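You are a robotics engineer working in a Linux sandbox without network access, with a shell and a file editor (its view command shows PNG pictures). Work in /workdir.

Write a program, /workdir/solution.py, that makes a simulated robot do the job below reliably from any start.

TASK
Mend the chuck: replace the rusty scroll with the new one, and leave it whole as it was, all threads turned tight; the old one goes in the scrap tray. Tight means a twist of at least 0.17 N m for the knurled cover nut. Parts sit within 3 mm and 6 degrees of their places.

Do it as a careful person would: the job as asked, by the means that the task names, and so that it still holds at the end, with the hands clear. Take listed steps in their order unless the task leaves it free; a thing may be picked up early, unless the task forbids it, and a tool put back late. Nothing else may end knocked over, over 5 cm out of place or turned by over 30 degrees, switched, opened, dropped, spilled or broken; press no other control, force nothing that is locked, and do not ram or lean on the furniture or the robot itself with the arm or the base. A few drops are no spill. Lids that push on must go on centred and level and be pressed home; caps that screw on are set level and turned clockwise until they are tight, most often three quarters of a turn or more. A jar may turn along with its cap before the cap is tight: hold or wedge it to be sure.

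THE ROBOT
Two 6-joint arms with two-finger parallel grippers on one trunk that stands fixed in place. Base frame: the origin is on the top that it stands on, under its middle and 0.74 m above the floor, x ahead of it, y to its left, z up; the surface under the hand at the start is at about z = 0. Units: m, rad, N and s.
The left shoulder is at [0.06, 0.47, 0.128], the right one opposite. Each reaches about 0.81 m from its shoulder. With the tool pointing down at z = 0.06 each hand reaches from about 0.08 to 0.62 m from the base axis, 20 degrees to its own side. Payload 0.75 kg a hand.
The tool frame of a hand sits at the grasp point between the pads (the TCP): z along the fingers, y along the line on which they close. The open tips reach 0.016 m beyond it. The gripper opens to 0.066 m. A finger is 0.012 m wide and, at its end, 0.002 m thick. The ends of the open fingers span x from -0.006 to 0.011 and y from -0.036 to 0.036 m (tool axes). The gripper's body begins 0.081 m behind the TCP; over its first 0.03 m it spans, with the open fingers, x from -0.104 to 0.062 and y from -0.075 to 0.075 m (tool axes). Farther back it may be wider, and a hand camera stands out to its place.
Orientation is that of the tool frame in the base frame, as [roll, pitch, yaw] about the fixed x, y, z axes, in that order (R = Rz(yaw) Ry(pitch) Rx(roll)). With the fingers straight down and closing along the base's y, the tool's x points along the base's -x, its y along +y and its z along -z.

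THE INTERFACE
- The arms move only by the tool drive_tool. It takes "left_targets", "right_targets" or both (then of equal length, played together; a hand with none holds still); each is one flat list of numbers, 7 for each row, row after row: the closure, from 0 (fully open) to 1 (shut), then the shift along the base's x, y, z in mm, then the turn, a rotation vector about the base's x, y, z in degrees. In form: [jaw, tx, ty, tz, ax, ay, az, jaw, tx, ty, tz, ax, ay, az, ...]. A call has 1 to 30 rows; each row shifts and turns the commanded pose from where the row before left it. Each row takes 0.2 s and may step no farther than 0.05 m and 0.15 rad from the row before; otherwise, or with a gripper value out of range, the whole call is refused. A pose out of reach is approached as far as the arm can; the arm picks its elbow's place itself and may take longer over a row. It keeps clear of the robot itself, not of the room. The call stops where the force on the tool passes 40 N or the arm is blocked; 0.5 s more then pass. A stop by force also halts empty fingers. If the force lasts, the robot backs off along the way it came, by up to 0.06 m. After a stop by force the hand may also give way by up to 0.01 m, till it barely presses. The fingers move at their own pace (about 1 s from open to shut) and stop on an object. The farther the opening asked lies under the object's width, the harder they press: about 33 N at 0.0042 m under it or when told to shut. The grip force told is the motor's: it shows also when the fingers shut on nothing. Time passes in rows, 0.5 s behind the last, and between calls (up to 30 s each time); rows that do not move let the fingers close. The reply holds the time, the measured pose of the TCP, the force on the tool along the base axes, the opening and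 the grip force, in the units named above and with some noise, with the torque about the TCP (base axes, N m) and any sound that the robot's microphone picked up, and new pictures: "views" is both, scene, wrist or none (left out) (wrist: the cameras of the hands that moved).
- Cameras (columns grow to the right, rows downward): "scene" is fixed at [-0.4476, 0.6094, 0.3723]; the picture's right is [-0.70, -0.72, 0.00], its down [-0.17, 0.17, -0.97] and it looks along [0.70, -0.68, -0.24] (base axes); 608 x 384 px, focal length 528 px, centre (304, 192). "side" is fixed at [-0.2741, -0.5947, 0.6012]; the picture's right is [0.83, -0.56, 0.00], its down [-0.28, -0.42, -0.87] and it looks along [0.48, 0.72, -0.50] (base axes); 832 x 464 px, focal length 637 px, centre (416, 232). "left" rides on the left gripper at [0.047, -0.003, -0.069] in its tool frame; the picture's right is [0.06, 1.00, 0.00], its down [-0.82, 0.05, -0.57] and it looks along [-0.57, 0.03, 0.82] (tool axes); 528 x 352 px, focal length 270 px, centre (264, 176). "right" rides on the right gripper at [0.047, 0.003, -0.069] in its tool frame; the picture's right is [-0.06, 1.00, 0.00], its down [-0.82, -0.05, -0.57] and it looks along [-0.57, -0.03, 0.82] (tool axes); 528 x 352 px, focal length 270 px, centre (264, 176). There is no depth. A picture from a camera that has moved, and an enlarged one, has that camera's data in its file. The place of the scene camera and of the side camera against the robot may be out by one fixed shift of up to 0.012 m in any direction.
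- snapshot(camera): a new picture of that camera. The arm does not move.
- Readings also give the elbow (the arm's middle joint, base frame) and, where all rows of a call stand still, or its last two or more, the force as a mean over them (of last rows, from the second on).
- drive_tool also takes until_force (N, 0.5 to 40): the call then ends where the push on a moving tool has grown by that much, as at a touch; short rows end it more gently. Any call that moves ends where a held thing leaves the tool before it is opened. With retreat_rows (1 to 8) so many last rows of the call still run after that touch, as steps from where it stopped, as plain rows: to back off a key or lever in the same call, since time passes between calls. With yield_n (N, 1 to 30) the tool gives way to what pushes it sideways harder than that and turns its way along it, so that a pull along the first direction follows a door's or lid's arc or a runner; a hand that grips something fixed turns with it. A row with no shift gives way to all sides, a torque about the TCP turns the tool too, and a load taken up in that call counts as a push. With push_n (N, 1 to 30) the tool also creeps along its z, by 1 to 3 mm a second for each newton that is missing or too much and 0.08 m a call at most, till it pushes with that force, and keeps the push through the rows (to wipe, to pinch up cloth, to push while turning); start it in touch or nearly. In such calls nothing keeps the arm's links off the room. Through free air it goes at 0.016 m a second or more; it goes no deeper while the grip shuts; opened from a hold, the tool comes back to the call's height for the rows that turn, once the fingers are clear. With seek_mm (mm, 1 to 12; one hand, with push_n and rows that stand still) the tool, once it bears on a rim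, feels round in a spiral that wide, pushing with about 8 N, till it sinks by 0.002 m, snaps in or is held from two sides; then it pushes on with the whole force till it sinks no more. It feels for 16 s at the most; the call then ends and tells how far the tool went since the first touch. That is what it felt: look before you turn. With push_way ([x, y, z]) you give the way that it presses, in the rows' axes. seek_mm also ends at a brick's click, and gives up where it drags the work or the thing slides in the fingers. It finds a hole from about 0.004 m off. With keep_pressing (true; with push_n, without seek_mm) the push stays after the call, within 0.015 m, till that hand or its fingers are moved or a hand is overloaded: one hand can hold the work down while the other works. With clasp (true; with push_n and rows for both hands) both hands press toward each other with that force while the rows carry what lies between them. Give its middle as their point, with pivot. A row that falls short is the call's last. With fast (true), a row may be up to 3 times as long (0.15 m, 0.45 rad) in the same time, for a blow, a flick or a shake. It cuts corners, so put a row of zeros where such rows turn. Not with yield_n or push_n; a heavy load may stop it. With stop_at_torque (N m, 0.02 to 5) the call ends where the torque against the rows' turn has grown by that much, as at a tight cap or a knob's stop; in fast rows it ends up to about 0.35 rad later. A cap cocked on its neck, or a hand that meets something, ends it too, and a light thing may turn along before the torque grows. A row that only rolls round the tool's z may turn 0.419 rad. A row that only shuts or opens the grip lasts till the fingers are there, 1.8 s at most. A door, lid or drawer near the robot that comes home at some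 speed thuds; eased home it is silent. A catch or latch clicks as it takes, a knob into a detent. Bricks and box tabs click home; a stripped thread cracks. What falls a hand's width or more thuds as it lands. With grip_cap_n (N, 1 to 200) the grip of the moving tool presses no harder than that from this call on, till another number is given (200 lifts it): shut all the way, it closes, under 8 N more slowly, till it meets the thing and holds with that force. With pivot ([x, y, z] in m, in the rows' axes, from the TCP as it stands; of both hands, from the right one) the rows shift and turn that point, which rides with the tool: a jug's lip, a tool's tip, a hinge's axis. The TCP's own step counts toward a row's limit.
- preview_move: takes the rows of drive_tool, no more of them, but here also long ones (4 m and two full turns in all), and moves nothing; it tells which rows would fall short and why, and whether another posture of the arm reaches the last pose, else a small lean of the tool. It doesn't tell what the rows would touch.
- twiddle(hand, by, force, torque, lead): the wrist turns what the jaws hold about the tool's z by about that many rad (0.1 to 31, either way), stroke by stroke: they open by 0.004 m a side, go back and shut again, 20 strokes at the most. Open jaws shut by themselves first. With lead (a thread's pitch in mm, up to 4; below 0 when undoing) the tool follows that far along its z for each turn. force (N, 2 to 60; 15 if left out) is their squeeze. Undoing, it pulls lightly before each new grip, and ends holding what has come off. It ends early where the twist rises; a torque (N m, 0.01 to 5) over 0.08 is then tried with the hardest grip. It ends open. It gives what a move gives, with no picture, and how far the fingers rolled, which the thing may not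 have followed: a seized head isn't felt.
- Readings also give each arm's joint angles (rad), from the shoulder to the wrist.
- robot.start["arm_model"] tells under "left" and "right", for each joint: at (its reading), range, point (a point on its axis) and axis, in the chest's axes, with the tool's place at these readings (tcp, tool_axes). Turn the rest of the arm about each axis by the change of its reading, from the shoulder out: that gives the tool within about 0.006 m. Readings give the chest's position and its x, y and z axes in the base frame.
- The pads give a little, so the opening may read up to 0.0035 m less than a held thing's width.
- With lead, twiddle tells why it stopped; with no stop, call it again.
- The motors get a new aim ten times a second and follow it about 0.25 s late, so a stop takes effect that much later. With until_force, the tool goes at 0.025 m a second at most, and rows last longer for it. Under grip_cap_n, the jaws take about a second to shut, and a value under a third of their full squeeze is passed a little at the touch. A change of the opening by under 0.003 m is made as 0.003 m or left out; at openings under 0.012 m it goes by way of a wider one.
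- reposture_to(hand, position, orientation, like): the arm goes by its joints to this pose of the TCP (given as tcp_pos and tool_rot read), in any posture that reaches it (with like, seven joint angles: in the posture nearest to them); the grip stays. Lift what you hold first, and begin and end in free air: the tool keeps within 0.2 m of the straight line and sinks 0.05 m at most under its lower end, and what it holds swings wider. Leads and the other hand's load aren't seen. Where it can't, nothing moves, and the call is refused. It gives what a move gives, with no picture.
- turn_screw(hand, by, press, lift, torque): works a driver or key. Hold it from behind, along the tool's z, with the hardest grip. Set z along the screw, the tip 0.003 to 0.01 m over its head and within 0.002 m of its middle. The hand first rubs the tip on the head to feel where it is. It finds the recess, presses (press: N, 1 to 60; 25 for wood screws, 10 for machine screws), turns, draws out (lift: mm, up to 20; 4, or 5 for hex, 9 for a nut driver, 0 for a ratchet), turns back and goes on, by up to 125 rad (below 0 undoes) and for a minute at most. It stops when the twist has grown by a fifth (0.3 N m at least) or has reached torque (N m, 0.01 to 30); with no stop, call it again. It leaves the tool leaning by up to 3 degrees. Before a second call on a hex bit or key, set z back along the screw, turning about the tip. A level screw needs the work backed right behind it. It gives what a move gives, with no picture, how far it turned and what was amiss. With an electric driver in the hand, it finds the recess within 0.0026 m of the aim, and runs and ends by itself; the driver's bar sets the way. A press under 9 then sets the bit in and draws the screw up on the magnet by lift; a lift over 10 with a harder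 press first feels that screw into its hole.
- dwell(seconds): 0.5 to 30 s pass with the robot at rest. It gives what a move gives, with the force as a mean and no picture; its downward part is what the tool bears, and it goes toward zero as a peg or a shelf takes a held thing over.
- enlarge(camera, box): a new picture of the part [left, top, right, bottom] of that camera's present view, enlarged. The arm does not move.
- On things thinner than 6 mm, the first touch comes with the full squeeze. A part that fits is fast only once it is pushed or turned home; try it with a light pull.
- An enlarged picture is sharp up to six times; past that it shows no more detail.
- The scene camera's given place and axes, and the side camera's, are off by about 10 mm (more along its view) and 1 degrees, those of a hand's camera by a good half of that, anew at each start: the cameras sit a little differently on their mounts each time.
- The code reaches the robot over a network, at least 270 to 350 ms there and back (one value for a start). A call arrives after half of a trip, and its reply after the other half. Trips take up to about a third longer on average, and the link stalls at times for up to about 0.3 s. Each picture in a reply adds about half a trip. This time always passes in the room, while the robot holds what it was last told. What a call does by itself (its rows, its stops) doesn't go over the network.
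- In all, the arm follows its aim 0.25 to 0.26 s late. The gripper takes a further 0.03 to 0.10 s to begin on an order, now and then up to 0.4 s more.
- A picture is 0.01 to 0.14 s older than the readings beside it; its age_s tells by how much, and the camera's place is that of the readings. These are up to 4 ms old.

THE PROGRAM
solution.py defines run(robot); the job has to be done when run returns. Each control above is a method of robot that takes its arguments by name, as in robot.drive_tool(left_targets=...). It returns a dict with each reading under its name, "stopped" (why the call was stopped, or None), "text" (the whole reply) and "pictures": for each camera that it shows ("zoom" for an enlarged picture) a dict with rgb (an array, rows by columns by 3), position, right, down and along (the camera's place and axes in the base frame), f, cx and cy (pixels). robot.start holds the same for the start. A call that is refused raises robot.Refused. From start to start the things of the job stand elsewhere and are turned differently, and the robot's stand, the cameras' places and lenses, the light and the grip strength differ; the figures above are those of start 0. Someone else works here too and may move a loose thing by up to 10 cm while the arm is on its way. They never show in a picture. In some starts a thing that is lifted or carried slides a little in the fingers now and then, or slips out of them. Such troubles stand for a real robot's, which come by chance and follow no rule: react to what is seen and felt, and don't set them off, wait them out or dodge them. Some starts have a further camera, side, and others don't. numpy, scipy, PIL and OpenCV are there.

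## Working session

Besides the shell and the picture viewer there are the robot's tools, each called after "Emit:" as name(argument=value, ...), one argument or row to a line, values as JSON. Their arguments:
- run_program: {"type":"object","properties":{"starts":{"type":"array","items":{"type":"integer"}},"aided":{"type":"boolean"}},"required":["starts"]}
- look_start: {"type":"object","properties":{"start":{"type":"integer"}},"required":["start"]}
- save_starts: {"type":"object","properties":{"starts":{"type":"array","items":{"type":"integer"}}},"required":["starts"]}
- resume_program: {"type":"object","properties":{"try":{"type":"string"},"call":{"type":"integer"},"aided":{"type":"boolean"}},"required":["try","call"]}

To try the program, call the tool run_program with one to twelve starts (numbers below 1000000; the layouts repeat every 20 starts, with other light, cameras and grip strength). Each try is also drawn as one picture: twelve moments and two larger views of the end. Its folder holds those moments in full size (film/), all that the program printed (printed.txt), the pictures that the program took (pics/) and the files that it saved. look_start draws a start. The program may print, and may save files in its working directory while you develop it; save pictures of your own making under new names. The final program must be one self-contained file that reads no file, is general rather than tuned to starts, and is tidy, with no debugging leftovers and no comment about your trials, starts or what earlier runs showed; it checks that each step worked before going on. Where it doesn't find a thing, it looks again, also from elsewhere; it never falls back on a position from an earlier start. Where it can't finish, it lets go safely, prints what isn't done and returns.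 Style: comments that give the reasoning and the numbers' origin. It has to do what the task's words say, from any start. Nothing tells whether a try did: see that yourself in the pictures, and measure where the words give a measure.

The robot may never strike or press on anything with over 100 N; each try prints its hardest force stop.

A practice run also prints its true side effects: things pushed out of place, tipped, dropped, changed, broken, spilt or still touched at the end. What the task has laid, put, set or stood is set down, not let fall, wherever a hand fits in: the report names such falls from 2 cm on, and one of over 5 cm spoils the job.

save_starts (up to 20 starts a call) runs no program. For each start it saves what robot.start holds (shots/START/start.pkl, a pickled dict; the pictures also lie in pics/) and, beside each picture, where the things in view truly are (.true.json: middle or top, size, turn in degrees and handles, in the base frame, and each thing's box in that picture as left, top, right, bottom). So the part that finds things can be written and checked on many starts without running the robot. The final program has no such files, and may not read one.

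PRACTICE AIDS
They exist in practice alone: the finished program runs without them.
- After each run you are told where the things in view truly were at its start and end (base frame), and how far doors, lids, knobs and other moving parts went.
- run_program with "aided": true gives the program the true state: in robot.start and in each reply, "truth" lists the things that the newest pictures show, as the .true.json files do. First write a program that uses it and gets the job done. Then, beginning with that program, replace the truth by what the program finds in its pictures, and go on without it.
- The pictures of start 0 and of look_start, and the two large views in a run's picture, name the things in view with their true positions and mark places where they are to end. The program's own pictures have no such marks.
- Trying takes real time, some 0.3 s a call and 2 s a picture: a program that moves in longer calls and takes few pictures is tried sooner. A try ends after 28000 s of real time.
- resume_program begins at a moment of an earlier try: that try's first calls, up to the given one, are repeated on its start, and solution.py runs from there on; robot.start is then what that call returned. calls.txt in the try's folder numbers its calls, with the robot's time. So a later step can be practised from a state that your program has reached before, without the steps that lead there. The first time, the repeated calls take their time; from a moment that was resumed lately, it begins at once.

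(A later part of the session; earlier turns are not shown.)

```bash
cd /workdir && sed -n 1,390p src/f_job.py
```

```text
# --------------------------------------------------------------------------------------------------------- The job

HIGH = 0.3          # at this height the fingertips pass over everything on the table
TALL = 0.18         # a way that needs more than this crosses something taller than the chuck
NEAREST = 0.19      # nearer to its shoulder than this, a hand would meet its own arm
MOST_LEAN = 0.63    # leant further, the camera or the gripper's body would come down on the table
STROKE = 5.6        # of the last joint's full turn, this much is used on a nut

# Places (x, y, yaw in degrees) from which the right camera covers its half of the table. They overlap, so that what
# the fingers hide in one view shows in another, and they differ in posture, as the calibration needs.
LOOKOUTS = [(0.17, -0.2, 90), (0.14, -0.25, 0), (0.22, -0.33, -40), (0.3, -0.42, 110), (0.22, -0.25, 190),
            (0.32, -0.56, 20)]
FINGER_VIEWS = (OPEN, 0.04, 0.02)


class Job:
    def __init__(self, robot):
        self.right, self.left = Hand(robot, 'right'), Hand(robot, 'left')
        self.table = Table()
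        self.chuck = None       # its pose
        self.tray = None        # its middle
        self.barred = []        # grasps on the way to which a hand met something
        # The seats are given in the chuck's frame here, and moved once the chuck has been found.
        ordinals = ('first', 'second', 'third')
        self.nuts = [Part(f'{nth} nut', NUT, 'grey', upright(s + UP * LID)) for nth, s in zip(ordinals, STUDS)]
        self.cover = Part('cover', COVER, 'green', upright(UP * 0.088))
        self.pinions = [Part(f'{nth} pinion', PINION, 'black', upright(0.056 * level(a) + UP * 0.077, a + np.pi))
                        for nth, a in zip(ordinals, SLOT_ANGLES)]
        self.old = Part('rusty scroll', SCROLL, 'rust', upright(UP * 0.0555))
        self.new = Part('new scroll', SCROLL, 'steel', upright(UP * 0.0555))
        self.parts = [*self.nuts, self.cover, *self.pinions, self.old, self.new]

    def steps(self):
        """The whole job, in its order, as (description, action)."""
        def each(verb, parts, deliver):
            return [(f'{verb} the {p.name}', functools.partial(self.carry, self.right, p, deliver)) for p in parts]
        return [('find the chuck and the new scroll', self.survey),
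                ('find the scrap tray', self.survey_left),
                *each('take off', [*self.nuts, self.cover, *self.pinions], self.park),
                ('put the rusty scroll in the scrap tray', self.scrap),
                *each('fit', [self.new, *self.pinions, self.cover], self.insert),
                *each('screw on and tighten', self.nuts, self.screw_on)]

    # Keeping clear. The arms know nothing of the room, so every low move is laid over a height map.

    def heights(self, without=None):
        """The height map. The robot's own are the mast at the origin, which leans back, and the arms' feet."""
        things = [((0, 0), 0.055, 0.11), (self.right.shoulder, 0.09, 0.2), (self.left.shoulder, 0.09, 0.2)]
        things += [((-0.39 * (z - 0.11), 0), 0.025, z + 0.02) for z in np.arange(0.11, 0.5, 0.04)]
        things += [(self.chuck[:3, 3], 0.118, 0.004), (self.chuck[:3, 3], 0.066, RIM)]          # plate and body
        things += [(stud, 0.004, STUD_TOP) for stud in apply(self.chuck, STUDS)]
        if self.tray is not None:
            things.append((self.tray, 0.108, 0.032))
        things += [disc for p in self.parts if p.pose is not None and p is not without for disc in p.discs()]
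        return self.table.heights(things)

    def way(self, hand, target):
        """Poses that lead to the target, or as low over it as is clear. The way is kept low, as a part may slip out:
        it rises only where something stands, and draws in toward the shoulder to get round what is tall."""
        studs = self.table.disc(self.chuck[:3, 3], 0.066) * STUD_TOP        # too thin to be met one by one
        heights = ndimage.maximum_filter(np.maximum(self.heights(hand.load), studs), 7)     # 12 mm to spare
        points = hand_points(hand.width)
        if hand.load:
            points = np.vstack([points, apply(hand.held, hand.load.kind.hull)])

        def clear(T):       # 16 mm to spare below, as a moving arm sags by up to 10 mm
            return T[2, 3] + max(0, self.table.intrusion(heights, T, points).max() + 0.016)
        corners = [hand.tool] + [hand.tool_at(q) for q in hand.path_to([target], 0.015)]
        if hand.load and hand.load.kind is PINION:
            corners = self.round_chuck(corners, hand.held)
        low = min(hand.tool[2, 3], target[2, 3])
        for T in corners[1:-1]:
            reach, outward = norm(T[:2, 3] - hand.shoulder[:2]), level(hand.outward(T[:3, 3]))
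            for r in np.arange(max(reach, NEAREST), NEAREST - 0.005, -0.01):
                T[:3, 3] = hand.shoulder + r * outward + UP * low
                if clear(T) < max(TALL, low + 0.001):
                    break
        poses = corners[:1]
        for A, B in zip(corners, corners[1:]):
            n = math.ceil(norm(gap(A, B)[:2]) / 0.02 + 1e-6)
            poses += [nudged(A, gap(A, B) * k / n) for k in range(1, n + 1)]
        # Rise once and sink once, and always rise before moving on.
        need = np.array([clear(T) for T in poses])
        need[1:-1] = ndimage.maximum_filter1d(need, 3)[1:-1]
        need = np.minimum(np.maximum.accumulate(need), np.maximum.accumulate(need[::-1])[::-1])
        way = []
        for i, T in enumerate(poses):
            for z in (need[i], need[i:i + 2].max()):
                pose = shifted(T, UP * (z - T[2, 3]))
                if not way or norm(gap(way[-1], pose)) > 0.001:
                    way.append(pose)
        return way

    def round_chuck(self, poses, held):
        """Bend a way that crosses the open chuck round its front: no finger gets at a pinion that falls inside."""
        c = self.chuck[:3, 3]
        places = np.array([(T @ held)[:3, 3] for T in poses]) * [1, 1, 0]
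        if norm(places - c, axis=1).min() > 0.05:       # the cavity's radius is 0.048
            return poses
        ends = [math.atan2(*(p - c)[1::-1]) for p in places[[0, -1]]]
        corners = np.array([places[0], *(c + 0.08 * level(a) for a in np.linspace(*ends, 12)), places[-1]])
        along = np.r_[0, np.cumsum(norm(np.diff(corners, axis=0), axis=1))]
        bent = np.transpose([np.interp(np.linspace(0, along[-1], len(poses)), along, x) for x in corners.T])
        return [shifted(T, by) for T, by in zip(poses, bent - places)]

    def travel(self, hand, target):
        """Go the way to the target, leaning where it is too high to reach. After a stop, try once more, higher."""
        way = []
        for T in self.way(hand, target):
            leant = hand.within_reach(T) if T[2, 3] > 0.12 else None
            way.append(T if leant is None else leant)
        for _ in range(2):
            stopped = hand.move(*way, rest=1)
            if norm(gap(hand.tool, way[-1])[:3]) < 0.02:
                return
            way = way[int(np.argmin([norm(gap(hand.tool, T)) for T in way])):]
            if stopped:
                hand.rise(0.03)
                way = [shifted(T, UP * 0.03) for T in way[:-1]] + way[-1:]
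        raise GiveUp(f'the {hand.side} arm is held up on its way')

    @staticmethod
    def go_high(hand, x, y, yaw):
        """Go straight up and then to a place above everything; False if that is out of reach."""
        T = hand.within_reach(downward([x, y, HIGH], yaw))
        if T is None:
            return False
        first = hand.within_reach(shifted(hand.tool, UP * max(0, HIGH - 0.01 - hand.tool[2, 3])))
        hand.move(*([] if first is None else [first]), T, step=0.03, rest=2)
        return True

    def withdraw(self, hand):
        """Take the hand up in front of its own shoulder, out of the other's way."""
        x, y, _ = hand.shoulder
        self.go_high(hand, x + 0.2, y * 0.8, 0)

    # Finding the chuck and the tray

    def survey(self):
        """Find the chuck, calibrate the right arm by it, map the table and find the new scroll."""
        hand = self.right
        self.withdraw(self.left)
        shots = [self.sight(hand) for x, y, yaw in LOOKOUTS if self.go_high(hand, x, y, math.radians(yaw))]
        if self.chuck is None:
            raise GiveUp('the chuck is not in sight')
        # The first sighting was rough, and the arm's foot has taken up its error. Hand that back to the chuck.
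        self.chuck[:2, 3] -= hand.errors[12:14]
        hand.errors[12:14] = 0
        views = [(0, 0.22, 0), (70, 0.21, 0), (150, 0.21, 0), (90, 0.19, -12), (110, 0.17, 0)]
        shots += self.sight_closely(hand, views)
        for part in self.parts:
            part.seat = self.chuck @ part.seat
            part.pose = None if part is self.new else part.seat
        for shot in shots:
            shot.T = hand.tool_at(shot.q) @ hand.mount
            self.table.note(shot)
        if not any(self.follow_up(hand, self.new, shot) for shot in shots):
            self.find(hand, self.new)

    def survey_left(self):
        """Calibrate the left arm by the chuck while that is still closed, and find the tray."""
        hand, c = self.left, self.chuck[:3, 3]
        self.withdraw(self.right)
        for width in FINGER_VIEWS:
            hand.sight_fingers(width)
        yaw = hand.outward(c)
        self.go_high(hand, *(c - 0.18 * level(yaw))[:2], yaw)
        self.sight(hand)
        yaw = math.degrees(yaw)
        self.sight_closely(hand, [(yaw, 0.22, 0), (yaw + 70, 0.21, 0), (yaw - 60, 0.2, 0), (yaw, 0.17, 0)])
        self.find_tray()
        self.withdraw(hand)

    def sight(self, hand):
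        """Calibrate from where the hand stands, by its fingers if they are still wanted and by the closed chuck."""
        if len(hand.finger_sightings) < len(FINGER_VIEWS):
            hand.sight_fingers(FINGER_VIEWS[len(hand.finger_sightings)])
        shot = hand.look()
        self.sight_chuck(hand, shot, closed_chuck)
        return shot

    def sight_closely(self, hand, views):
        """Sight the chuck in postures like those of the work, given as yaw, height and lean (angles in degrees)."""
        c, shots = self.chuck[:3, 3], []
        for yaw, z, lean in views:
            yaw = math.radians(yaw)
            T = hand.within_reach(downward(c - 0.03 * level(yaw) + UP * z, yaw, math.radians(lean)), c + UP * LID)
            if T is not None:
                hand.move(shifted(T, UP * max(0, hand.tool[2, 3] - T[2, 3]) / 2), T, step=0.03, rest=2)
                shots.append(self.sight(hand))
        if len(hand.sightings) < 3 or not hand.finger_sightings:
            raise GiveUp(f'the {hand.side} camera does not make out the chuck and the fingers')
        return shots

    def sight_chuck(self, hand, shot, shape):
        """Look for the chuck in the shot and, if it is there, calibrate the arm by it. Till the arm is known it is
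        sought at every green spot; the leaflet's drawings of it fail the fit, or do not stand on the table."""
        if len(hand.sightings) > 1:
            priors = [self.chuck]
        else:
            yaws = np.radians(np.arange(0, 360, 15)) if self.chuck is None else [heading(self.chuck)]
            priors = [upright(p, yaw) for p in self.table.blobs(shot, 'green', LID, *COVER.blob)[:4] for yaw in yaws]
        if not priors:
            return
        spread = np.array([0.02] * 3 + [0.08] * 3)      # an uncalibrated camera is some 5 degrees off
        rough = max((Fit(shot, shape, T, spread, COARSE) for T in priors), key=lambda f: f.hits)
        fit = best_fit(shot, shape, rough.T, spread / 2, COARSE)
        if fit.score >= 0.7 and fit.points >= 150 and tilt(fit.T) < 0.25 and abs(fit.T[2, 3]) < 0.06:
            if self.chuck is None:
                self.chuck = upright(fit.T[:3, 3] * [1, 1, 0], heading(fit.T))
            hand.add_sighting(shot, fit, self.chuck)

    def find_tray(self):
        """Look for the red tray, 0.15 m square, over the left half of the table. It counts once it has been
        seen from right above; the camera looks back under the hand, so the TCP stands 0.06 m short of it."""
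        hand, c = self.left, self.chuck[:3, 3]
        places = [] if self.tray is None else [(*self.tray[:2], hand.outward(c))]
        places += [(c[0], c[1] + 0.3, -np.pi / 2), (c[0], c[1] + 0.2, 0), (0.3, 0.3, np.pi / 2), (0.3, 0.45, 0)]
        for x, y, yaw in places:
            for _ in range(2):
                if not self.go_high(hand, *(np.array([x, y, 0]) - 0.06 * level(yaw))[:2], yaw):
                    break
                shot = hand.look()
                self.table.note(shot)
                found = self.table.blobs(shot, 'red', 0.024, 0.07, 0.085)
                if not found:
                    break
                if norm(found[0][:2] - (x, y)) < 0.04:
                    self.tray = found[0]
                    return
                x, y = found[0][:2]
        raise GiveUp('the scrap tray is not in sight')

    # Finding and measuring the parts. A loose part is never taken on trust: it may have rolled or been moved.

    def find(self, hand, part):
        """Measure where the part is: at its last known place, else near it, else anywhere on the hand's half."""
        views = []
        if part.pose is not None:
            if self.inspect(hand, part, part.pose):
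                return
            p, yaw = part.pose[:3, 3], heading(hand.tool) + np.pi
            views = [(*(p - 0.08 * level(yaw + a))[:2], yaw + a) for a in (0, 2.1, -2.1)]
        mirror = 1 if hand is self.right else -1
        for x, y, yaw in views + [(x, y * mirror, math.radians(yaw) * mirror) for x, y, yaw in LOOKOUTS]:
            hand.set_jaws(OPEN)
            if self.go_high(hand, x, y, yaw):
                shot = hand.look()
                self.table.note(shot)
                if self.follow_up(hand, part, shot):
                    return
        if part.kind is not PINION or norm(part.pose[:3, 3] - part.seat[:3, 3]) > 0.06:
            raise GiveUp(f'the {part.name} is not in sight')
        part.pose = part.seat       # dark on dark, it may have dropped into its slot unseen; the grip will tell

    def follow_up(self, hand, part, shot):
        """Take a close look at everything in the shot that may be the part."""
        guesses = self.candidates(part, shot)
        if part.kind in (SCROLL, COVER) and part.pose is not None and part.over_seat:
            guesses = itertools.chain(guesses, self.perched(part, shot, part.pose))
        return any(self.inspect(hand, part, guess) for guess in guesses)

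    def candidates(self, part, shot):
        """The poses of the spots, on the table or on the chuck, that have the part's colour and outline
        and are not some other known thing; the likeliest first."""
        k, heights, found = part.kind, self.heights(part), []
        others = [p for p in self.parts if p is not part and p.pose is not None]
        tip = 0.02 if k in (NUT, PINION) else 0.12      # the wide parts may lie aslant on something
        for floor in (0, LID):
            for p in self.table.blobs(shot, part.colour, floor + 0.012, *k.blob):
                p = p + UP * floor
                on_chuck = norm(p[:2] - self.chuck[:2, 3]) < 0.065
                taken = any(norm(other.pose[:3, 3] - p) < 0.6 * other.kind.radius + 0.007
                            for other in others if floor == 0 or other.kind is k)
                if taken or on_chuck != (floor > 0) or heights[self.table.index(p)] > floor + 2 * k.radius + 0.01:
                    continue
                fit = part.likeliest(shot, part.ways_to_lie(p), [0.006] * 3 + [tip, tip, 0.2], MEDIUM)
                found.append((part.likeness(shot, fit), part.standing(part.foot(fit.T, floor), fit.T[:3, :3])))
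        return [T for likeness, T in sorted(found, key=lambda item: -item[0]) if likeness > 0.7]

    @staticmethod
    def perched(part, shot, guess):
        """The pose of a part that has come to lie higher or lower than guessed, maybe aslant, if there is one."""
        poses = [shifted(guess, UP * z) for z in np.arange(-0.042, 0.05, 0.007) if guess[2, 3] + z > -0.002]
        fit = part.likeliest(shot, poses, [0.008, 0.008, 0.005, 0.12, 0.12, 0.15], COARSE)
        if part.likeness(shot, fit) > 0.62:
            yield fit.T

    def inspect(self, hand, part, guess):
        """Hover over the guessed pose and fit the part's outline, till it is seen from right over its grasp, where
        what is left of the arm's error cancels. On success the part's pose is set."""
        before = part.pose
        for _ in range(5):
            part.pose = guess
            T = None if guess is None else self.grasp(hand, part)
            if T is None:
                break
            hand.set_jaws(part.opening(T))
            try:
                self.travel(hand, shifted(T, UP * 0.045))
            except GiveUp:      # it may yet be seen elsewhere
                break
            shot = hand.look()
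            self.table.note(shot)
            spread = np.r_[0.005, 0.005, 0.003, [0.06 if tilt(guess) > 0.08 else 0.015] * 2, 0.1]
            fit = best_fit(shot, part.outline(guess), guess, spread, COARSE, tries=8, enough=0.8)
            if part.kind is NUT and not part.at_seat:
                fit = self.way_up(part, shot, fit, spread)
            if part.likeness(shot, fit) < (0.5 if part.over_seat else 0.6):     # the chuck hides some edges
                guess = next(itertools.chain(self.candidates(part, shot), self.perched(part, shot, guess)), None)
            elif norm(gap(guess, fit.T)[:3]) > 0.008:
                guess = fit.T
            else:
                part.pose = fit.T
                return True
        part.pose = before
        return False

    @staticmethod
    def way_up(nut, shot, fit, spread):
        """The fit for the way in which a loose nut lies. Unless the guessed one leaves no doubt, all are tried.
        Upside down it shows the same two circles as upright and more, so that reading is given a start."""
        fits = [fit]
        if fit.rough_score < 0.93:
            floor = apply(nut.pose, NUT.hull)[:, 2].min()
            fits.append(nut.likeliest(shot, nut.ways_to_lie(nut.foot(fit.T, floor)), spread, COARSE))
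        fit = max(fits, key=lambda f: nut.likeness(shot, f))
        T = fit.T @ rigid(turn([0, np.pi, 0]), 2 * DISC)
        flipped = best_fit(shot, nut.outline(T), T, spread, COARSE, tries=3)
        return max(fit, flipped, key=lambda f: nut.likeness(shot, f) + 0.12 * (tilt(f.T) > 2.8))

    @staticmethod
    def measure_held(hand):
        """Fit the part in the fingers. The pads fix it along y and about x; it may slide down, and a pinion may
        droop about its tail. The known pose is given a start over those."""
        k = hand.load.kind
        if (k is NUT and abs(hand.skew) > 0.3) or (k is PINION and hand.held[0, 0] > -0.5):
            return      # held this way, the fingers hide it
        shot = hand.look(MIDDLE if k in (NUT, PINION) else None)
        shot.T = hand.mount
        spread = np.array([0.002, 0.0004, 0.003, 0.01, 0.008 if k is PINION else 0.04, 0.08 if k is COVER else 0.005])
        fits = [Fit(shot, k.outline, shifted(hand.held, UP * slide), spread, COARSE) for slide in np.arange(4) * 0.004]
        fit = max(fits, key=lambda f: f.score + 0.1 * (f is fits[0]))
        if k is PINION and fit.score < 0.5:
            spread[4] = 0.08
            drooped = [nudged(hand.held, np.array([0, 0, 0.017, 0, 1, 0]) * a) for a in (0.15, 0.3, 0.45, 0.6)]
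            fits = [fit] + [Fit(shot, k.outline, T, spread, COARSE) for T in drooped]
            fit = max(fits, key=lambda f: f.score + 0.2 * (f is fits[0]))
        if fit.score > 0.45:
            hand.held = fit.T

    @staticmethod
    def seated(hand, part):
        """Check from above, at two heights if need be, that the part which was let go lies in its seat, a little
        better than the task's 3 mm; if not, it is to be found anew. Only a pinion has room to be that far off, along
        its shaft and inward, so that bound leaves twice the fit's error of 0.6 mm to spare."""
        spread = np.array([0.003, 0.003, 0.001 if part.kind is PINION else 0.002, 0.01, 0.01, 0.03])
        seat = part.nearest_seat(part.pose)
        for _ in range(2):
            fit = best_fit(hand.look(), part.kind.outline, seat, spread, MEDIUM, tries=4, enough=0.85)
            miss = gap(seat, fit.T)
            inward = miss[:3] @ seat[:3, 0] * (part.kind is PINION)
            if fit.score > 0.35 and norm(miss[:2]) < 0.0025 and miss[2] < 0.0028 and inward < 0.0018:
                part.pose = part.seat
                return True
            hand.rise(0.012)
        part.pose = seat
        return False

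    # Picking up

    def carry(self, hand, part, deliver):
        """Pick the part up and deliver it. Where it slips out, find it and begin again; where it is held
        awkwardly or three times does not go home, put it down for a new grip."""
        misses = 0
        for _ in range(14):
            try:
                if hand.load is None and not self.pick(hand, part):
                    self.let_go(hand, part)
                    part.pose = part.pose.copy()        # no longer taken as built in
                elif misses == 3 or (hand.awkward and deliver != self.park):
                    misses = 0
                    self.park(hand, part)
                elif deliver(hand, part):
                    return
                else:
                    misses += 1
            except Slipped:
```

```bash
cd /workdir && sed -n 391,770p src/f_job.py
```

```text
                print(f'The {part.name} slipped out of the fingers; looking for it.')
                part.pose = self.fallen(part, hand.tool @ hand.held)
                self.let_go(hand, part)
        raise GiveUp(f'the {part.name} would not go to its place')

    def fallen(self, part, T):
        """Where a part that fell from the pose T is likely to lie."""
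        if norm(T[:2, 3] - part.seat[:2, 3]) < 0.01:
            return part.seat if part.kind is PINION else shifted(part.nearest_seat(T), UP * part.kind.landing)
        floor = min(self.heights(part)[self.table.index(T[:3, 3])], T[2, 3])
        return part.lying(np.r_[T[:2, 3], floor if floor > 0.02 else 0], heading(T))

    def grasps(self, hand, part):
        """The ways to take the part, the best first: with the wrist's roll near its middle and no lean."""
        k, pose = part.kind, part.pose
        outward = hand.outward(pose[:3, 3])
        around = np.radians(sorted(range(-160, 161, 20), key=abs))
        if part.toppled(pose):
            # Grip it across its disc, leaning toward its face. Put down with the opposite lean, it comes upright
            # or nearer to it. The tips stay 5 mm over the table.
            faces = outward + around if tilt(pose) > 2.8 else [math.atan2(pose[1, 2], pose[0, 2])]
            middle = apply(pose, DISC)
            pads = middle + UP * max(0, 0.009 - middle[2])
            poses = [downward(pads, yaw + back * np.pi, lean if back else -lean)
                     for lean in (MOST_LEAN, MOST_LEAN / 2, 0) for yaw in faces for back in (1, 0)]
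            return [shifted(T, -0.012 * T[:3, 2] - 0.003 * T[:3, 0]) for T in poses]
        if k is PINION:
            yaws = [0, 0.1, -0.1, 0.2, -0.2, np.pi / 2, -np.pi / 2, np.pi]
        elif k is COVER:        # toward a stud's hole, so that the camera sees how the cover is turned
            to_seat = heading(part.seat) - hand.outward(part.seat[:3, 3])
            yaws = sorted(STUD_ANGLES, key=lambda a: abs(wrap(to_seat + a)))
        else:
            yaws = outward - heading(pose) + around
        leans = (0, 0.25, -0.25, 0.5, -0.5) if k in (NUT, PINION) else (0,)
        return [pose @ part.grasp(yaw, lean) for lean in leans for yaw in yaws]

    def grasp(self, hand, part):
        """The first grasp that is within reach, also from 0.06 m above, and clear of the neighbours; else the one
        that is least hampered; else None."""
        heights = ndimage.maximum_filter(self.heights(part), 3)
        choices = []
        for T in self.grasps(hand, part):
            above = hand.within_reach(shifted(T, UP * 0.06), most=0.35)
            T = hand.within_reach(T if above is None else rigid(above[:3, :3], T[:3, 3]), most=0.35)
            if T is None:
                continue
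            cost = (self.table.intrusion(heights, T, hand_points(part.opening(T))) - 0.002).clip(0).sum()
            cost += 0.03 * sum(norm(gap(T, B) * np.repeat([30, 1], 3)) < 0.5 for B in self.barred)
            if cost == 0 or part.at_seat:
                return T
            choices.append((cost, T))
        return min(choices, key=lambda choice: choice[0])[1] if choices else None

    def pick(self, hand, part):
        """Grip the part and lift it; False if that fails."""
        if not part.built_in:
            self.find(hand, part)
        T = self.grasp(hand, part)
        if T is None:
            raise GiveUp(f'the {part.name} is out of reach')
        if part.built_in or norm(gap(hand.tool, T)[3:]) > 0.3:
            hand.set_jaws(part.opening(T))
            self.travel(hand, shifted(T, UP * 0.04))
        if part.built_in and hand is self.left:         # this arm has had fewer sightings
            self.sight_chuck(hand, hand.look(), open_chuck)
        if part.kind is NUT and part.at_seat:
            self.unscrew(part)
        elif hand.descend(T):
            hand.set_jaws(0)
        elif hand.tool[2, 3] > T[2, 3] + 0.002:
            self.barred.append(T)
        if not hand.holds(part):
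            return False
        # The pads centre the part, and they square a pinion's shaft.
        held = inv(hand.tool) @ part.pose
        held[1, 3] = 0
        if part.kind is PINION and abs(held[1, 0]) < 0.7:
            shaft = held[:3, 0] * [1, 0, 1] / norm(held[::2, 0])
            across = np.array([0, np.sign(held[1, 1]), 0])
            held[:3, :3] = np.c_[shaft, across, np.cross(shaft, across)]
        hand.load, hand.held = part, held
        if part.pose[2, 3] < 0.02:
            self.table.bare |= self.table.disc(part.pose[:3, 3], part.kind.radius + 0.008)
        return self.lift(hand)

    def lift(self, hand):
        """Draw the part straight up, in steps that feel for a jam, till it is free; False if it is stuck."""
        part, T = hand.load, hand.tool
        height = 0.022 + part.kind.clear * part.at_seat
        for z in [*np.arange(0.004, height - 0.003, 0.007), height]:
            if hand.move(shifted(T, UP * z)) or hand.force[2] < STUCK:
                hand.touch(T, 0.004)
                return False
        self.measure_held(hand)
        return True

    # Putting down

    @staticmethod
    def let_go(hand, part):
        hand.set_jaws(max(part.kind.opening, min(OPEN, hand.width + 0.008)))
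        hand.rise(0.035)

    def release(self, hand):
        """Let go of a part that has been put down: first just a little, so that it settles between the fingers."""
        part = hand.load
        hand.relax()
        part.pose = hand.tool @ hand.held
        hand.set_jaws(hand.width + 0.005)
        hand.drive([STILL] * 4)
        self.let_go(hand, part)

    def set_down(self, hand, rest):
        """Lower the part to this pose till it bears, and let go; False if it met something over 6 mm too early."""
        self.travel(hand, shifted(rest @ inv(hand.held), UP * 0.025))
        self.measure_held(hand)
        T = rest @ inv(hand.held)
        if hand.descend(shifted(T, UP * 0.008)):
            hand.touch(T, 0.009)
            if hand.tool[2, 3] < T[2, 3] + 0.006:
                self.release(hand)
                return True
        hand.rise(0.03)
        return False

    @staticmethod
    def resting(hand, p, yaw):
        """The pose in which to put the load down at p: as it should lie, or as near to that as the hand can lean."""
        lean = np.clip(-hand.skew - hand.load.kind.pitch, -MOST_LEAN, MOST_LEAN)
        return hand.load.standing(p, (downward(p, yaw, lean) @ hand.held)[:3, :3])

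    def free_spot(self, hand, part):
        """The nearest pose on bare table with a low way to it and room for the hand, also to take the part again."""
        k, table, now = part.kind, self.table, hand.tool
        heights = self.heights(part)
        bare = ndimage.binary_closing(table.bare, iterations=2) & (heights < 0.02)
        bare &= ~table.disc(self.chuck[:3, 3], 0.11)
        for other in self.parts:
            if other is not part and other.pose is not None:
                bare &= ~table.disc(other.pose[:3, 3], other.kind.radius)
        room = ndimage.distance_transform_edt(bare) * table.CELL
        arm = table.cells - hand.shoulder
        reach, inward = norm(arm, axis=2), -np.sign(hand.shoulder[1]) * arm[..., 1]
        heights = ndimage.maximum_filter(heights, 7)
        points = hand_points(k.opening)
        points = points[points[:, 2] < -0.02]       # the tips have their room from the margin

        def rests(p):
            for roll in sorted(np.arange(-2.5, 2.6, 0.5), key=lambda roll: abs(roll - hand.q[5])):
                yield self.resting(hand, p, hand.outward(p) - roll)

        def fits(rest):
            put = rest @ inv(hand.held)
            take = rest @ part.grasp(0) if k is PINION else downward(rest[:3, 3] + k.grip, heading(put) + np.pi)
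            return all(table.intrusion(heights, T, points).max() < -0.005 and hand.reaches(T) for T in (put, take))

        # First ask for an open finger's room all round and an easy posture; on a crowded table, for less.
        wishes = ((0.028, 0.21, 0.03, TALL), (0.024, NEAREST, -0.03, TALL), (0.016, 0.17, -0.03, 0.25))
        for margin, nearest, rear, highest in wishes:
            good = (room > k.radius + margin) & (reach > nearest) & (reach < 0.45)
            good &= (table.cells[..., 0] > rear) & (arm[..., 0] > -inward)
            spots = table.cells[::2, ::2][good[::2, ::2]]
            for p in spots[np.argsort(norm(spots - now[:3, 3], axis=1))]:
                rest = next(filter(fits, rests(p)), None) if good[table.index(p)] else None
                if rest is None:
                    continue
                way = self.way(hand, shifted(rest @ inv(hand.held), UP * 0.025))
                if all(T[2, 3] < highest for T in way if norm(T[:2, 3] - now[:2, 3]) > 0.1):
                    return rest
                good &= ~table.disc(p, 0.025)
        raise GiveUp(f'there is no room to put the {part.name} down')

    def park(self, hand, part):
        rest = self.free_spot(hand, part)
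        if not self.set_down(hand, rest):
            self.table.bare &= ~self.table.disc(rest[:3, 3], part.kind.radius + 0.02)
            return False
        part.pose = part.lying(part.pose[:3, 3] * [1, 1, 0], heading(part.pose))
        return True

    def scrap(self):
        self.withdraw(self.right)
        self.find_tray()
        self.carry(self.left, self.old, self.put_in_tray)
        self.withdraw(self.left)

    def put_in_tray(self, hand, part):
        """Set the part down on the tray's floor. If it meets a wall, or no red shows all round it afterwards
        (in shadow that looks like rust), the tray has been moved: look for it again."""
        if self.set_down(hand, self.resting(hand, self.tray + UP * 0.004, hand.outward(self.tray))):
            shot, p = hand.look(), part.pose[:3, 3]
            (red, seen), (dull_red, _) = (self.table.flatten(shot, colour, 0.01) for colour in ('red', 'rust'))
            around = seen & self.table.disc(p, 0.064) & ~self.table.disc(p, 0.054)
            if (red | dull_red)[around].sum() > 0.8 * around.sum():
                return True
        elif not self.park(hand, part):
            return False
        self.find_tray()
        return False

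    # Building in

    @staticmethod
    def home(hand):
        """The tool's pose that puts the load on its seat. A round part is turned to suit the wrist."""
        part = hand.load
        seat = part.seat
        if part.kind in (SCROLL, NUT):
            yaw = hand.outward(seat[:3, 3]) + (STROKE / 2 if part.kind is NUT else 0)
            seat = upright(seat[:3, 3], yaw - heading(hand.tool) - np.pi + heading(hand.tool @ hand.held))
        elif part.kind is COVER:
            ways = (spun(seat, a) for a in SLOT_ANGLES)
            seat = next((T for T in ways if hand.reaches(T @ inv(hand.held))), seat)
        return shifted(seat, UP * part.kind.landing) @ inv(hand.held)

    def enter(self, hand, part):
        """Put the held part into its seat (a nut: on its thread) and keep hold; False if it stays high."""
        k = part.kind
        self.travel(hand, shifted(self.home(hand), UP * (k.clear + 0.02)))
        self.measure_held(hand)
        T = self.home(hand)
        inward = part.seat[:3, 0] * (k is PINION)
        above = shifted(T, UP * (k.clear + 0.004) + 0.001 * inward)
        if hand.descend(above):
            hand.settle(above, 0.0005)
            if k is PINION:
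                # The head is wider than the slot. It goes down 1 mm clear of the wall and is then drawn out
                # against that, which fixes its place along the shaft.
                hand.touch(shifted(T, UP * 0.004 + 0.001 * inward))
                if hand.tool[2, 3] < T[2, 3] + 0.008:
                    hand.settle(shifted(T, UP * 0.002 - 0.0025 * inward), tries=2)
                    hand.touch(depth=0.012)
            else:
                hand.touch(T, 0.006)
                if hand.tool[2, 3] > T[2, 3] + (0.0007 if k is NUT else 0.002):
                    # It bears on an edge, or has slid in the fingers: feel round for the way in and measure anew.
                    hand.drive([STILL] * 10, push_n=6 if k is NUT else 10, seek_mm=3 if k is NUT else 4)
                    hand.touch(depth=hand.tool[2, 3] - T[2, 3] + 0.006)
                    self.measure_held(hand)
                    T = self.home(hand)
            miss = gap(T, hand.tool)
            if norm(miss[:2]) < 0.004 and miss[2] < (0.003 if k is PINION else 0.0022):
                return True
        hand.move(shifted(T, UP * (k.clear + 0.012)), step=0.005)
        return False

    def insert(self, hand, part):
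        if not self.enter(hand, part):
            return False
        self.release(hand)
        return self.seated(hand, part)

    # The nuts. The wrist turns them stroke by stroke. Between the strokes the fingers go up over the nut, as there is
    # no room to swing them past the cover's hub, and they come down on the stud's axis again.

    def regrip(self, nut, height, roll):
        """Let go of the nut, which stands so high over its seat, turn the wrist to this angle and grip it again."""
        hand = self.right

        def pose(above):
            return downward(nut.seat[:3, 3] + UP * (height + NUT.grip[2] + above), heading(hand.tool) + np.pi)
        for _ in range(3):
            hand.set_jaws(NUT.opening)
            hand.move(pose(0.003), pose(0.026))
            hand.roll(roll - hand.q[5])
            if hand.descend(pose(0)):
                hand.set_jaws(0)
                if hand.holds(nut):
                    return True
        return False

    def stroke(self, nut, turned, angle, **options):
        """Grip the nut, which stands so many rad off its seat, and turn it; gives the new count and if it stopped."""
        hand = self.right
        if not self.regrip(nut, np.clip(turned * PITCH, 0, THREAD), -math.copysign(STROKE / 2, angle)):
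            return turned, False
        before = hand.q[5]
        stopped = hand.roll(angle, **options)
        return turned - (hand.q[5] - before), stopped

    @staticmethod
    def holds_down(hand):
        """Pull lightly: a nut that is on its thread holds the hand down, a loose one comes along."""
        T = hand.tool
        for z in (0.004, 0.007, 0.01):
            hand.move(shifted(T, UP * z))
            if hand.force[2] < PULL:
                break
        return hand.tool[2, 3] < T[2, 3] + 0.003

    def unscrew(self, nut):
        """Turn the nut till it is off its thread, and keep hold of it. A tight one is first broken loose slowly.
        From its seat the turns are counted; a nut that was found on its stud is tried after each stroke."""
        hand = self.right
        turned = np.clip(nut.pose[2, 3] - nut.seat[2, 3] - 0.003, 0, THREAD - 0.002) / PITCH
        tight = turned == 0
        for _ in range(16):
            if tight:
                turned, tight = self.stroke(nut, 0, -0.5, step=0.1)[0], False
            else:
                turned, tight = self.stroke(nut, turned, -STROKE, stop_at_torque=0.15)
            if not hand.holds(nut):
                return
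            z = hand.tool[2, 3]
            counted_off = turned * PITCH > THREAD + 0.0001 and not tight
            if counted_off if nut.built_in else not self.holds_down(hand):
                nut.pose = shifted(nut.seat, UP * (THREAD + hand.tool[2, 3] - z))
                return
        raise GiveUp(f'the {nut.name} does not come off')

    def screw_on(self, hand, nut):
        """Start the nut with one stroke, make sure that it has taken the thread, run it down and tighten it."""
        if not self.enter(hand, nut):
            return False
        before = hand.q[5]
        hand.roll(STROKE / 2 - before, stop_at_torque=0.12)
        if not self.holds_down(hand):
            return False
        hand.load, nut.pose = None, nut.seat.copy()
        drag = self.run_down(nut, THREAD / PITCH - (hand.q[5] - before))
        tight = drag is not None and self.tighten(nut, drag)
        self.let_go(hand, nut)
        return tight and self.seated(hand, nut)

    def run_down(self, nut, turned):
        """Turn the nut till it bears, slowly in the last stroke. Gives the torque that the wrist's own friction
        reads on a free nut, or None if the nut did not stop within half a turn of its seat."""
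        hand, drags = self.right, []
        for _ in range(11):
            step = 0.38 if turned > STROKE + 1 else 0.13
            turned, stopped = self.stroke(nut, turned, STROKE, step=step, stop_at_torque=0.12)
            if not hand.holds(nut):
                break
            if not stopped:
                drags.append(hand.torque[2])
            elif turned < np.pi and drags:
                return np.median(drags)
        return None

    def tighten(self, nut, drag):
        """Turn on in small steps till the pads slide on the knurl, which is at 0.2 to 0.35 N m. The second highest
        reading counts, against noise, and up to three new grips aim at half as much again as is asked."""
        hand, twists, reached = self.right, [], 0
        for _ in range(4):
            if reached > 1.5 * TIGHT or not self.regrip(nut, 0, 0):
                break
            for _ in range(9):
                hand.roll(0.05)
                twists.append(hand.torque[2] - drag)
            reached = sorted(twists)[-2]
        return reached > TIGHT

    def leave(self):
        """Put down whatever is still held, on a free spot or else straight down, and take both hands away."""
        for hand in (self.right, self.left):
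            with contextlib.suppress(GiveUp, Slipped):
                if hand.load:
                    self.park(hand, hand.load)
            with contextlib.suppress(Slipped):
                if hand.load:
                    hand.touch(depth=hand.tool[2, 3])
            if hand.closure == 1:
                hand.set_jaws(min(OPEN, hand.width + 0.016))
            self.withdraw(hand)


def run(robot):
    job = Job(robot)
    steps = job.steps()
    try:
        while steps:
            steps[0][1]()
            steps.pop(0)
        print('The chuck is whole again with the new scroll, and the rusty one is in the scrap tray.')
    except (GiveUp, robot.Refused) as reason:
        print(f'Stopped: {reason}. Not done:', '; '.join(description for description, _ in steps))
    with contextlib.suppress(robot.Refused):
        job.leave()
```

```bash
cd /workdir && cat src/dbg.py && cat w/lib.py && cat w/show.py && cat w/x_inj.py
```

```text
import pickle,builtins,os,traceback,time
np.set_printoptions(precision=4,suppress=True,linewidth=220)
DATA=[]; CALLS=[]; rad=math.radians; STATE={'t':0,'truth':[],'depth':0}
def draw(v,shape,T,im=None,k=1,col=(0,255,0)):
    if im is None:
        im=cv2.resize(v.rgb[...,::-1],None,fx=k,fy=k,interpolation=cv2.INTER_CUBIC)
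    P,n,off,ok=measure(v,shape,T,2.5)
    for u,g in zip(v.project(P),ok&(abs(off)<0.8)):
        cv2.circle(im,tuple(((u+.5)*k-.5).round().astype(int).tolist()),0 if k<2 else 1,col if g else (0,0,255),-1)
    return im
def load(d):
    pic=dict(d['pic'])
    if 'png' in pic: pic['rgb']=cv2.imdecode(pic['png'],1)
    v=Shot(pic,d['T']); v.hidden=np.unpackbits(d['hidden'])[:v.h*v.w].reshape(v.h,v.w)
    v.q=d['q']; return v
def mm(x): return np.r_[np.array(x[:3])*1000,np.degrees(x[3:])].round(1)
def P3(T): return None if T is None else '[%.1f %.1f %.1f y%.0f t%.1f]'%(*T[:3,3]*1000,np.degrees(heading(T)),np.degrees(tilt(T)))
class Counted:
    def __init__(s,robot,n=0): s.r=robot; s.n=n; s.start=robot.start; s.Refused=robot.Refused
    def __getattr__(s,name):
        f=getattr(s.r,name)
        def g(**kw):
            s.n+=1; r=f(**kw); CALLS.append((name,kw,{k:v for k,v in r.items() if k not in('pictures','text','truth')}))
            STATE['t']=r.get('t',STATE['t']); STATE['n']=s.n
            if r.get('pictures'): STATE['truth']=r.get('truth',[])
            if r.get('heard'): log('HEARD',r['heard'])
            st=r.get('stopped')
            if st and not any(w in st for w in ('sank','grown','touch','torque','as much as was asked')): log('STOP',st[:110])
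            return r
        return g
class _P(pickle.Pickler):
    def persistent_id(s,o):
        if isinstance(o,Counted): return 'robot'
        if isinstance(o,Kind): return 'cls:'+[k for k,v in globals().items() if v is o and k.isupper()][0]
        if isinstance(o,type) and globals().get(o.__name__) is o and o.__module__==Counted.__module__: return 'cls:'+o.__name__
        if isinstance(o,dict) and 'pictures' in o and o.get('pictures'): return 'none'
def restore(robot,path):
    class U(pickle.Unpickler):
        def persistent_load(s,k): return robot if k=='robot' else {} if k=='none' else globals()[k[4:]]
    return U(open('/workdir/runs/'+path,'rb')).load()
_log=None
def log(*a):
    if _log: builtins.print('%5.0f #%d'%(STATE['t'],STATE.get('n',0)),' '*STATE['depth'],*a,file=_log,flush=True)
def print(*a): log(*a); builtins.print(*a)
def truth_of(name,T):
    if name.split()[-1] in ('nut','pinion'): name=name.split()[-1]
    t=[t for t in STATE['truth'] if name in t['name'] and 'centre' in t]
    if not t or T is None: return ''
    t=min(t,key=lambda t:norm(np.array(t['centre'])-T[:3,3])); return 'true %s y%.0f t%.0f'%((np.array(t['centre'])*1000).round().astype(int),t['yaw'],t['tilt'])
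def hook(cls,name,after):
    f=getattr(cls,name)
    def g(*a,**k):
        STATE['depth']+=1
        try: r=f(*a,**k)
        finally: STATE['depth']-=1
        m=after(r,*a,**k)
        if m: log(name,m)
        return r
    setattr(cls,name,staticmethod(g) if isinstance(cls.__dict__[name],staticmethod) else g)
FITS=[]
def _looked(v,h,box=None):
    DATA.append(dict(tag=traceback.extract_stack()[-3].name,t=STATE['t'],side=h.side,pic=dict(png=cv2.imencode('.png',v.rgb)[1],f=v.f,cx=v.centre[0]+.5,cy=v.centre[1]+.5),T=v.T,hidden=np.packbits(v.hidden),q=v.q,tool=h.tool,width=h.width,truth=STATE['truth'],mount=h.mount,held=h.held,load=h.load and h.load.name)); FITS.clear()
def _fitted(r,f,*a,**k): FITS.append(f); del FITS[:-40]
def _best(): 
    if not FITS: return 'nofit'
    f=max(FITS,key=lambda f:f.score); return 'pic%d s%.2f/%d'%(len(DATA)-1,f.score,f.points)
def _pose(part,T):
    if T is not None and DATA: DATA[-1].update(part=part.name,fit=T)
    return P3(T)+' '+truth_of(part.name,T) if T is not None else ''
def install():
    hook(Hand,'look',_looked); hook(Fit,'__init__',_fitted)
    hook(Hand,'sight_fingers',lambda r,h,w:'%s n%d %s'%(h.side,len(h.finger_sightings),_best()))
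    hook(Hand,'add_sighting',lambda r,h,v,f,C:'%s pic%d s%.2f/%d was %s'%(h.side,len(DATA)-1,f.score,f.points,mm(gap(C,f.T))))
    hook(Job,'sight_chuck',lambda r,j,h,v,*a:None if h.sightings and h.sightings[-1][0] is v.q else 'FAIL '+_best())
    hook(Job,'inspect',lambda r,j,h,p,g:'%s %s %s %s d%s'%(p.name,'ok' if r else 'FAIL',_best(),_pose(p,p.pose if r else g),mm(gap(g,p.pose))[:3] if r else ''))
    hook(Job,'measure_held',lambda r,h:'%s rel %s %.1f %s'%(_best(),(h.held[:3,3]*1000).round(1),np.degrees(math.asin(h.held[0,2])),_pose(h.load,h.tool@h.held)))
    hook(Job,'find_tray',lambda r,j:'%s %s'%(j.tray,truth_of('scrap tray',upright(j.tray))))
    hook(Job,'free_spot',lambda r,j,h,p:P3(r))
    hook(Job,'lift',lambda r,j,h:None if r else 'STUCK')
    hook(Job,'set_down',lambda r,j,h,T:None if r else 'FAIL')
    hook(Job,'enter',lambda r,j,h,p:'ok' if r else 'FAIL')
    hook(Job,'stroke',lambda r,j,n,t,a,**k:'%.1f->%.2f %s Tz %.2f e%s F%s'%(a,r[0],'STOP' if r[1] else '',j.right.torque[2],((j.right.tool[:3,3]-n.seat[:3,3])*1000).round(1),j.right.force.round()) if r[1] or abs(a)<1 or VERBOSE else None)
    hook(Hand,'touch',lambda r,h,T=None,depth=0:'e%s F%s'%('' if T is None else mm(gap(T,h.tool))[:3],h.force))
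    hook(Job,'tighten',lambda r,j,n,drag:'drag %.2f Tz %s'%(drag,[c[2]['right_torque'][2] for c in CALLS[-11:-2]])+('' if r else ' FAIL'))
    hook(Job,'seated',lambda r,h,p:'%s %s %s d%s %s'%(p.name,'ok' if r else 'FAIL',_best(),(gap(p.seat,max(FITS,key=lambda f:f.score).T)[:3]@p.seat[:3,:3]*1000).round(1),truth_of(p.name,p.seat)))
    hook(Job,'pick',lambda r,j,h,p:None if r else 'FAIL w%.4f g%.0f'%(h.width,h.grip))
    hook(Job,'screw_on',lambda r,j,*a:None if r else 'FAIL')
    f0=Job.holds_down
    def hd(h):
        T=h.tool; r=f0(h); log('holds_down','ok' if r else 'FAIL',mm(gap(T,h.tool))[:3],h.force); return r
    Job.holds_down=staticmethod(hd)
    f1=Job.release
    def rel(j,h):
        T=h.tool; st=h.strain.copy(); n=len(CALLS); f1(j,h); P=[np.array(c[2][h.side+'_tcp_pos']) for c in CALLS[n-4:n+4] if c[0]=='drive_tool'][-5:]
        log('release strain',(st*1000).round(),'relax',((P[1]-P[0])*1000).round(1),'open',((P[4]-P[1])*1000).round(1))
    Job.release=rel
    hook(Job,'regrip',lambda r,j,*a:None if r else 'FAIL')
    hook(Job,'run_down',lambda r,j,*a:None if r is not None else 'FAIL')
    hook(Job,'put_in_tray',lambda r,j,*a:None if r else 'FAIL')
    hook(Hand,'descend',lambda r,h,T:None if r else 'FAIL e%s F%s'%(mm(gap(T,h.tool)),h.force))
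VERBOSE=False; RESUME=None; LAST=99
def finish(job):
    pickle.dump((DATA,dict(calls=CALLS,bare=job.table.bare,heights=job.heights())),open('data.pkl','wb'))
def run(robot):
    global _log
    _log=open('log.txt','w'); install(); robot=Counted(robot); first=0; t0=time.time()
    if RESUME: robot.n,first,job=restore(robot,RESUME)
    else: job=Job(robot)
    try:
        for i,(name,step) in enumerate(job.steps()):
            if i<first or i>LAST: continue
            _P(open(f'cp_{i}.pkl','wb')).dump((robot.n,i,job)); log('==',i,name,'cp call',robot.n)
            step()
            if i<2: h=(job.right,job.left)[i]; log('errors',np.degrees(h.errors[:6]).round(1),mm(h.errors[6:12]),(h.errors[12:]*1000).round(1),P3(job.chuck))
        job.leave(); print('DONE %.0fs real, %.0f cpu'%(time.time()-t0,time.process_time()))
    except GiveUp as e: print('GIVEUP in',i,name,':',e); job.leave()
    except Exception: print('CRASH in',i,name,traceback.format_exc()[-700:])
    finish(job)
import sys,glob; sys.path.insert(0,'/workdir/w')
from mont import mont
for f in sorted(glob.glob('/workdir/src/[a-f]_*.py'))+['/workdir/src/dbg.py']: exec(compile(open(f).read(),f,'exec'))
def data(run): return pickle.load(open(f'/workdir/runs/{run}/data.pkl','rb'))
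KINDS={'nut':NUT,'cover':COVER,'pinion':PINION,'new scroll':SCROLL,'rusty scroll':SCROLL}
print=builtins.print
exec(open('/workdir/w/lib.py').read())
def show(items,out,cols=3,scale=0.84):
    ims=[]
    for run,ids in items:
        D,x=data(run)
        for i in ids:
            d=D[i]; im=cv2.imdecode(d['pic']['png'],1)[...,::-1].copy(); im=cv2.resize(im,(528,352))
            cv2.putText(im,'%s %d %s z%.0f'%(run[-3:],i,d['tag'],d['tool'][2,3]*1000),(5,18),0,0.55,(0,255,255),2); ims.append(cv2.resize(im,None,fx=scale,fy=scale,interpolation=cv2.INTER_AREA))
    while len(ims)%cols: ims.append(ims[0]*0)
    cv2.imwrite(out,np.vstack([np.hstack(ims[i:i+cols]) for i in range(0,len(ims),cols)]))
if __name__=='__main__':
    show([(a.split(':')[0],[int(i) for i in a.split(':')[1].split(',')]) for a in sys.argv[1:]],'/workdir/w/show.png')
# practice only: let go of the carried part at random low moments
import random
INJ={'job':None,'n':{}}; RATE=(0.006,0.018)
_init=Job.__init__
def init(self,robot): _init(self,robot); INJ['job']=self; random.seed(int(self.right.q.sum()*1e6)+int(robot.start['pictures']['right']['rgb'].sum()))
Job.__init__=init
_drive=Hand.drive
def drive(self,steps,**o):
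    job=INJ['job']; part=self.load
    if part and not o and self.closure==1 and INJ['n'].get(id(part),0)<2:
        T=self.tool; H=None
        for k,s in enumerate(steps):
            T=nudged(T,s); P=T@self.held; low=apply(P,part.kind.hull)[:,2].min()
            d=norm(P[:2,3]-job.chuck[:2,3]); over=d<0.0625
            floor=(part.seat[2,3]-0.008*(part.kind is PINION)+part.kind.landing if norm(P[:2,3]-part.seat[:2,3])<0.006 else 0.088) if over else 0
            if s[:3].any() and 0.006<low-floor<0.048 and random.random()<RATE[int(d<0.12)]*(2 if part.kind is NUT else 0.5):
                INJ['n'][id(part)]=INJ['n'].get(id(part),0)+1
                log('INJECT',part.name,'at r%.0f seat%.0f fall%.0f'%(d*1000,norm(P[:2,3]-part.seat[:2,3])*1000,(low-floor)*1000))
                a=[[1.0,*(s[:3]*1000),*np.degrees(s[3:])] for s in steps[:k+1]][-60:]
                while len(a)>26: self.take(self.robot.drive_tool(**{self.side+'_targets':[float(x) for r in a[:26] for x in r]})); a=a[26:]
                j=max(0,1-(self.width+0.008)/0.066)
                a+=[[j,0,0,0,0,0,0]]*3
                self.take(self.robot.drive_tool(**{self.side+'_targets':[float(x) for r in a for x in r]}))
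                self.take(self.robot.drive_tool(**{self.side+'_targets':[j,0,0,0,0,0,0]*2}))
                return _drive(self,[np.zeros(6)]*2)
    return _drive(self,steps,**o)
Hand.drive=drive
```

```bash
cd /workdir && ls runs/044_start410 | head -50 && grep -n -A40 'fit the first pinion' runs/044_start410/log.txt | cut -c1-190 | head -70; df -h /workdir | tail -1
```

```text
calls.txt
cp_0.pkl
cp_1.pkl
cp_10.pkl
cp_11.pkl
cp_12.pkl
cp_13.pkl
cp_14.pkl
cp_15.pkl
cp_16.pkl
cp_17.pkl
cp_2.pkl
cp_3.pkl
cp_4.pkl
cp_5.pkl
cp_6.pkl
cp_7.pkl
cp_8.pkl
cp_9.pkl
data.pkl
film
film.png
log.txt
pics
printed.txt
solution.py
98: 1157 #669  == 11 fit the first pinion cp call 669
99- 1165 #672   inspect first pinion ok pic54 s0.98/92 [324.6 -172.4 7.0 y107 t3.1] true [ 320 -161    9] y-170 t93 d[ 4.6  2.3 -2.2]
100- 1178 #684    measure_held pic55 s0.82/50 rel [-15.8   0.2   9.8] -0.3 [322.9 -173.2 33.1 y107 t3.4] true [ 319 -162   33] y-172 t93
101- 1184 #686   measure_held pic56 s0.61/54 rel [-16.    0.   10.2] -0.3 [238.5 -7.6 127.6 y178 t0.5] true [228   0 129] y-90 t90
102- 1206 #705   touch e[ 0.8 -1.  -2.9] F[ 0.  -8.4  5.5]
103- 1209 #708   touch e F[-1.8 -6.8  9. ]
104- 1209 #708  enter ok
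105- 1217 #713  release strain [  5.   0.  -4.   8. -20.  -4.] relax [-0.2 -0.2 -0.7] open [ 0.   0.  -0.3]
106- 1220 #717  seated first pinion FAIL pic58 s0.28/90 d[ 1.9  1.8 -0. ] true [279   7   9] y110 t93
107- 1223 #720   inspect first pinion FAIL pic59 s0.47/64 [237.2 -6.6 77.0 y179 t0.0] true [279   7   9] y110 t93 d
108- 1258 #731   inspect first pinion ok pic62 s0.80/55 [288.7 -3.1 6.3 y1 t2.9] true [279   7   9] y110 t93 d[-5.5 -2.2 -2.9]
109- 1274 #744    measure_held pic62 s0.80/55 rel [21.5  0.   3.7] -28.6 [288.3 -2.7 27.6 y0 t2.8] true [279   7   9] y110 t93
110- 1274 #744  free_spot [264.0 -152.0 10.2 y21 t3.0]
111- 1274 #744   INJECT first pinion at r141 seat111 fall24
112- 1282 #747  The first pinion slipped out of the fingers; looking for it.
113- 1290 #752   inspect first pinion ok pic63 s0.85/72 [264.1 -101.0 8.4 y18 t3.1] true [258 -90   9] y118 t93 d[-3.4  5.9 -0.8]
114- 1296 #757   descend FAIL e[ 1.   4.8 10.9  1.6 -0.7  0.4] F[-2.1 -3.2 19.1]
115- 1296 #757  pick FAIL w0.0360 g0
116- 1302 #762   inspect first pinion FAIL pic64 s0.95/40 [264.1 -101.0 8.4 y18 t3.1] true [258 -90   9] y118 t93 d
117- 1321 #768   inspect first pinion FAIL pic66 s0.98/42 [266.0 -96.8 9.1 y18 t3.1] true [258 -90   9] y118 t93 d
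118- 1359 #782   inspect first pinion ok pic70 s1.00/45 [265.6 -99.9 9.4 y18 t2.9] true [258 -90   9] y118 t93 d[-4.  -5.4  0.2]
119- 1366 #788   descend FAIL e[ 1.1 -0.5  7.7  0.3  0.1 -0.1] F[ 0.2 -7.4 23.9]
120- 1366 #788  pick FAIL w0.0348 g0
121- 1380 #794   inspect first pinion ok pic71 s0.91/90 [266.4 -100.6 7.5 y19 t2.9] true [258 -90   9] y118 t93 d[ 0.8 -0.7 -1.9]
122- 1386 #799   descend FAIL e[ 1.9  3.7 11.8  1.4 -0.6 -0.1] F[ -4.5 -11.9  19.8]
123- 1386 #799  pick FAIL w0.0360 g0
124- 1396 #804   inspect first pinion ok pic72 s0.92/92 [264.5 -102.9 8.5 y18 t3.0] true [258 -90   9] y118 t93 d[-1.9 -2.3  1. ]
125- 1402 #808   descend FAIL e[ 1.9  1.5 12.7  0.7 -0.6 -0.1] F[-3.9 -8.9 16.1]
126- 1402 #808  pick FAIL w0.0656 g0
127- 1418 #814   inspect first pinion ok pic73 s0.87/91 [265.3 -102.1 8.9 y17 t3.1] true [258 -90   9] y118 t93 d[0.8 0.8 0.4]
128- 1424 #819   descend FAIL e[ 1.   3.5 12.5  1.2 -0.7  0.1] F[-5.1 -6.6 20.7]
129- 1424 #819  pick FAIL w0.0654 g0
130- 1431 #824   inspect first pinion ok pic74 s0.88/90 [264.8 -100.7 8.9 y18 t3.2] true [258 -90   9] y118 t93 d[-0.6  1.4  0. ]
131- 1437 #829   descend FAIL e[ 0.7  0.7 10.9  0.4 -0.5 -0.2] F[-3.1 -7.6 21.9]
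132- 1437 #829  pick FAIL w0.0652 g0
133- 1445 #834   inspect first pinion ok pic75 s0.84/92 [265.3 -100.8 8.0 y18 t3.1] true [258 -90   9] y118 t93 d[ 0.5 -0.1 -0.9]
134- 1451 #839   descend FAIL e[ 0.4 -0.5  8.1  0.2  0.1  0. ] F[-1.2 -4.7 18.6]
135- 1451 #839  pick FAIL w0.0350 g0
136- 1462 #844   inspect first pinion ok pic76 s0.88/68 [265.0 -100.9 8.3 y18 t3.1] true [258 -90   9] y118 t93 d[-0.3 -0.1  0.3]
137- 1468 #849   descend FAIL e[ 0.4  2.5 11.   1.2 -0.3 -0. ] F[ -3.3 -12.2  24.9]
138- 1468 #849  pick FAIL w0.0360 g0
/dev/vda        252G   13G   69G  16% /
```

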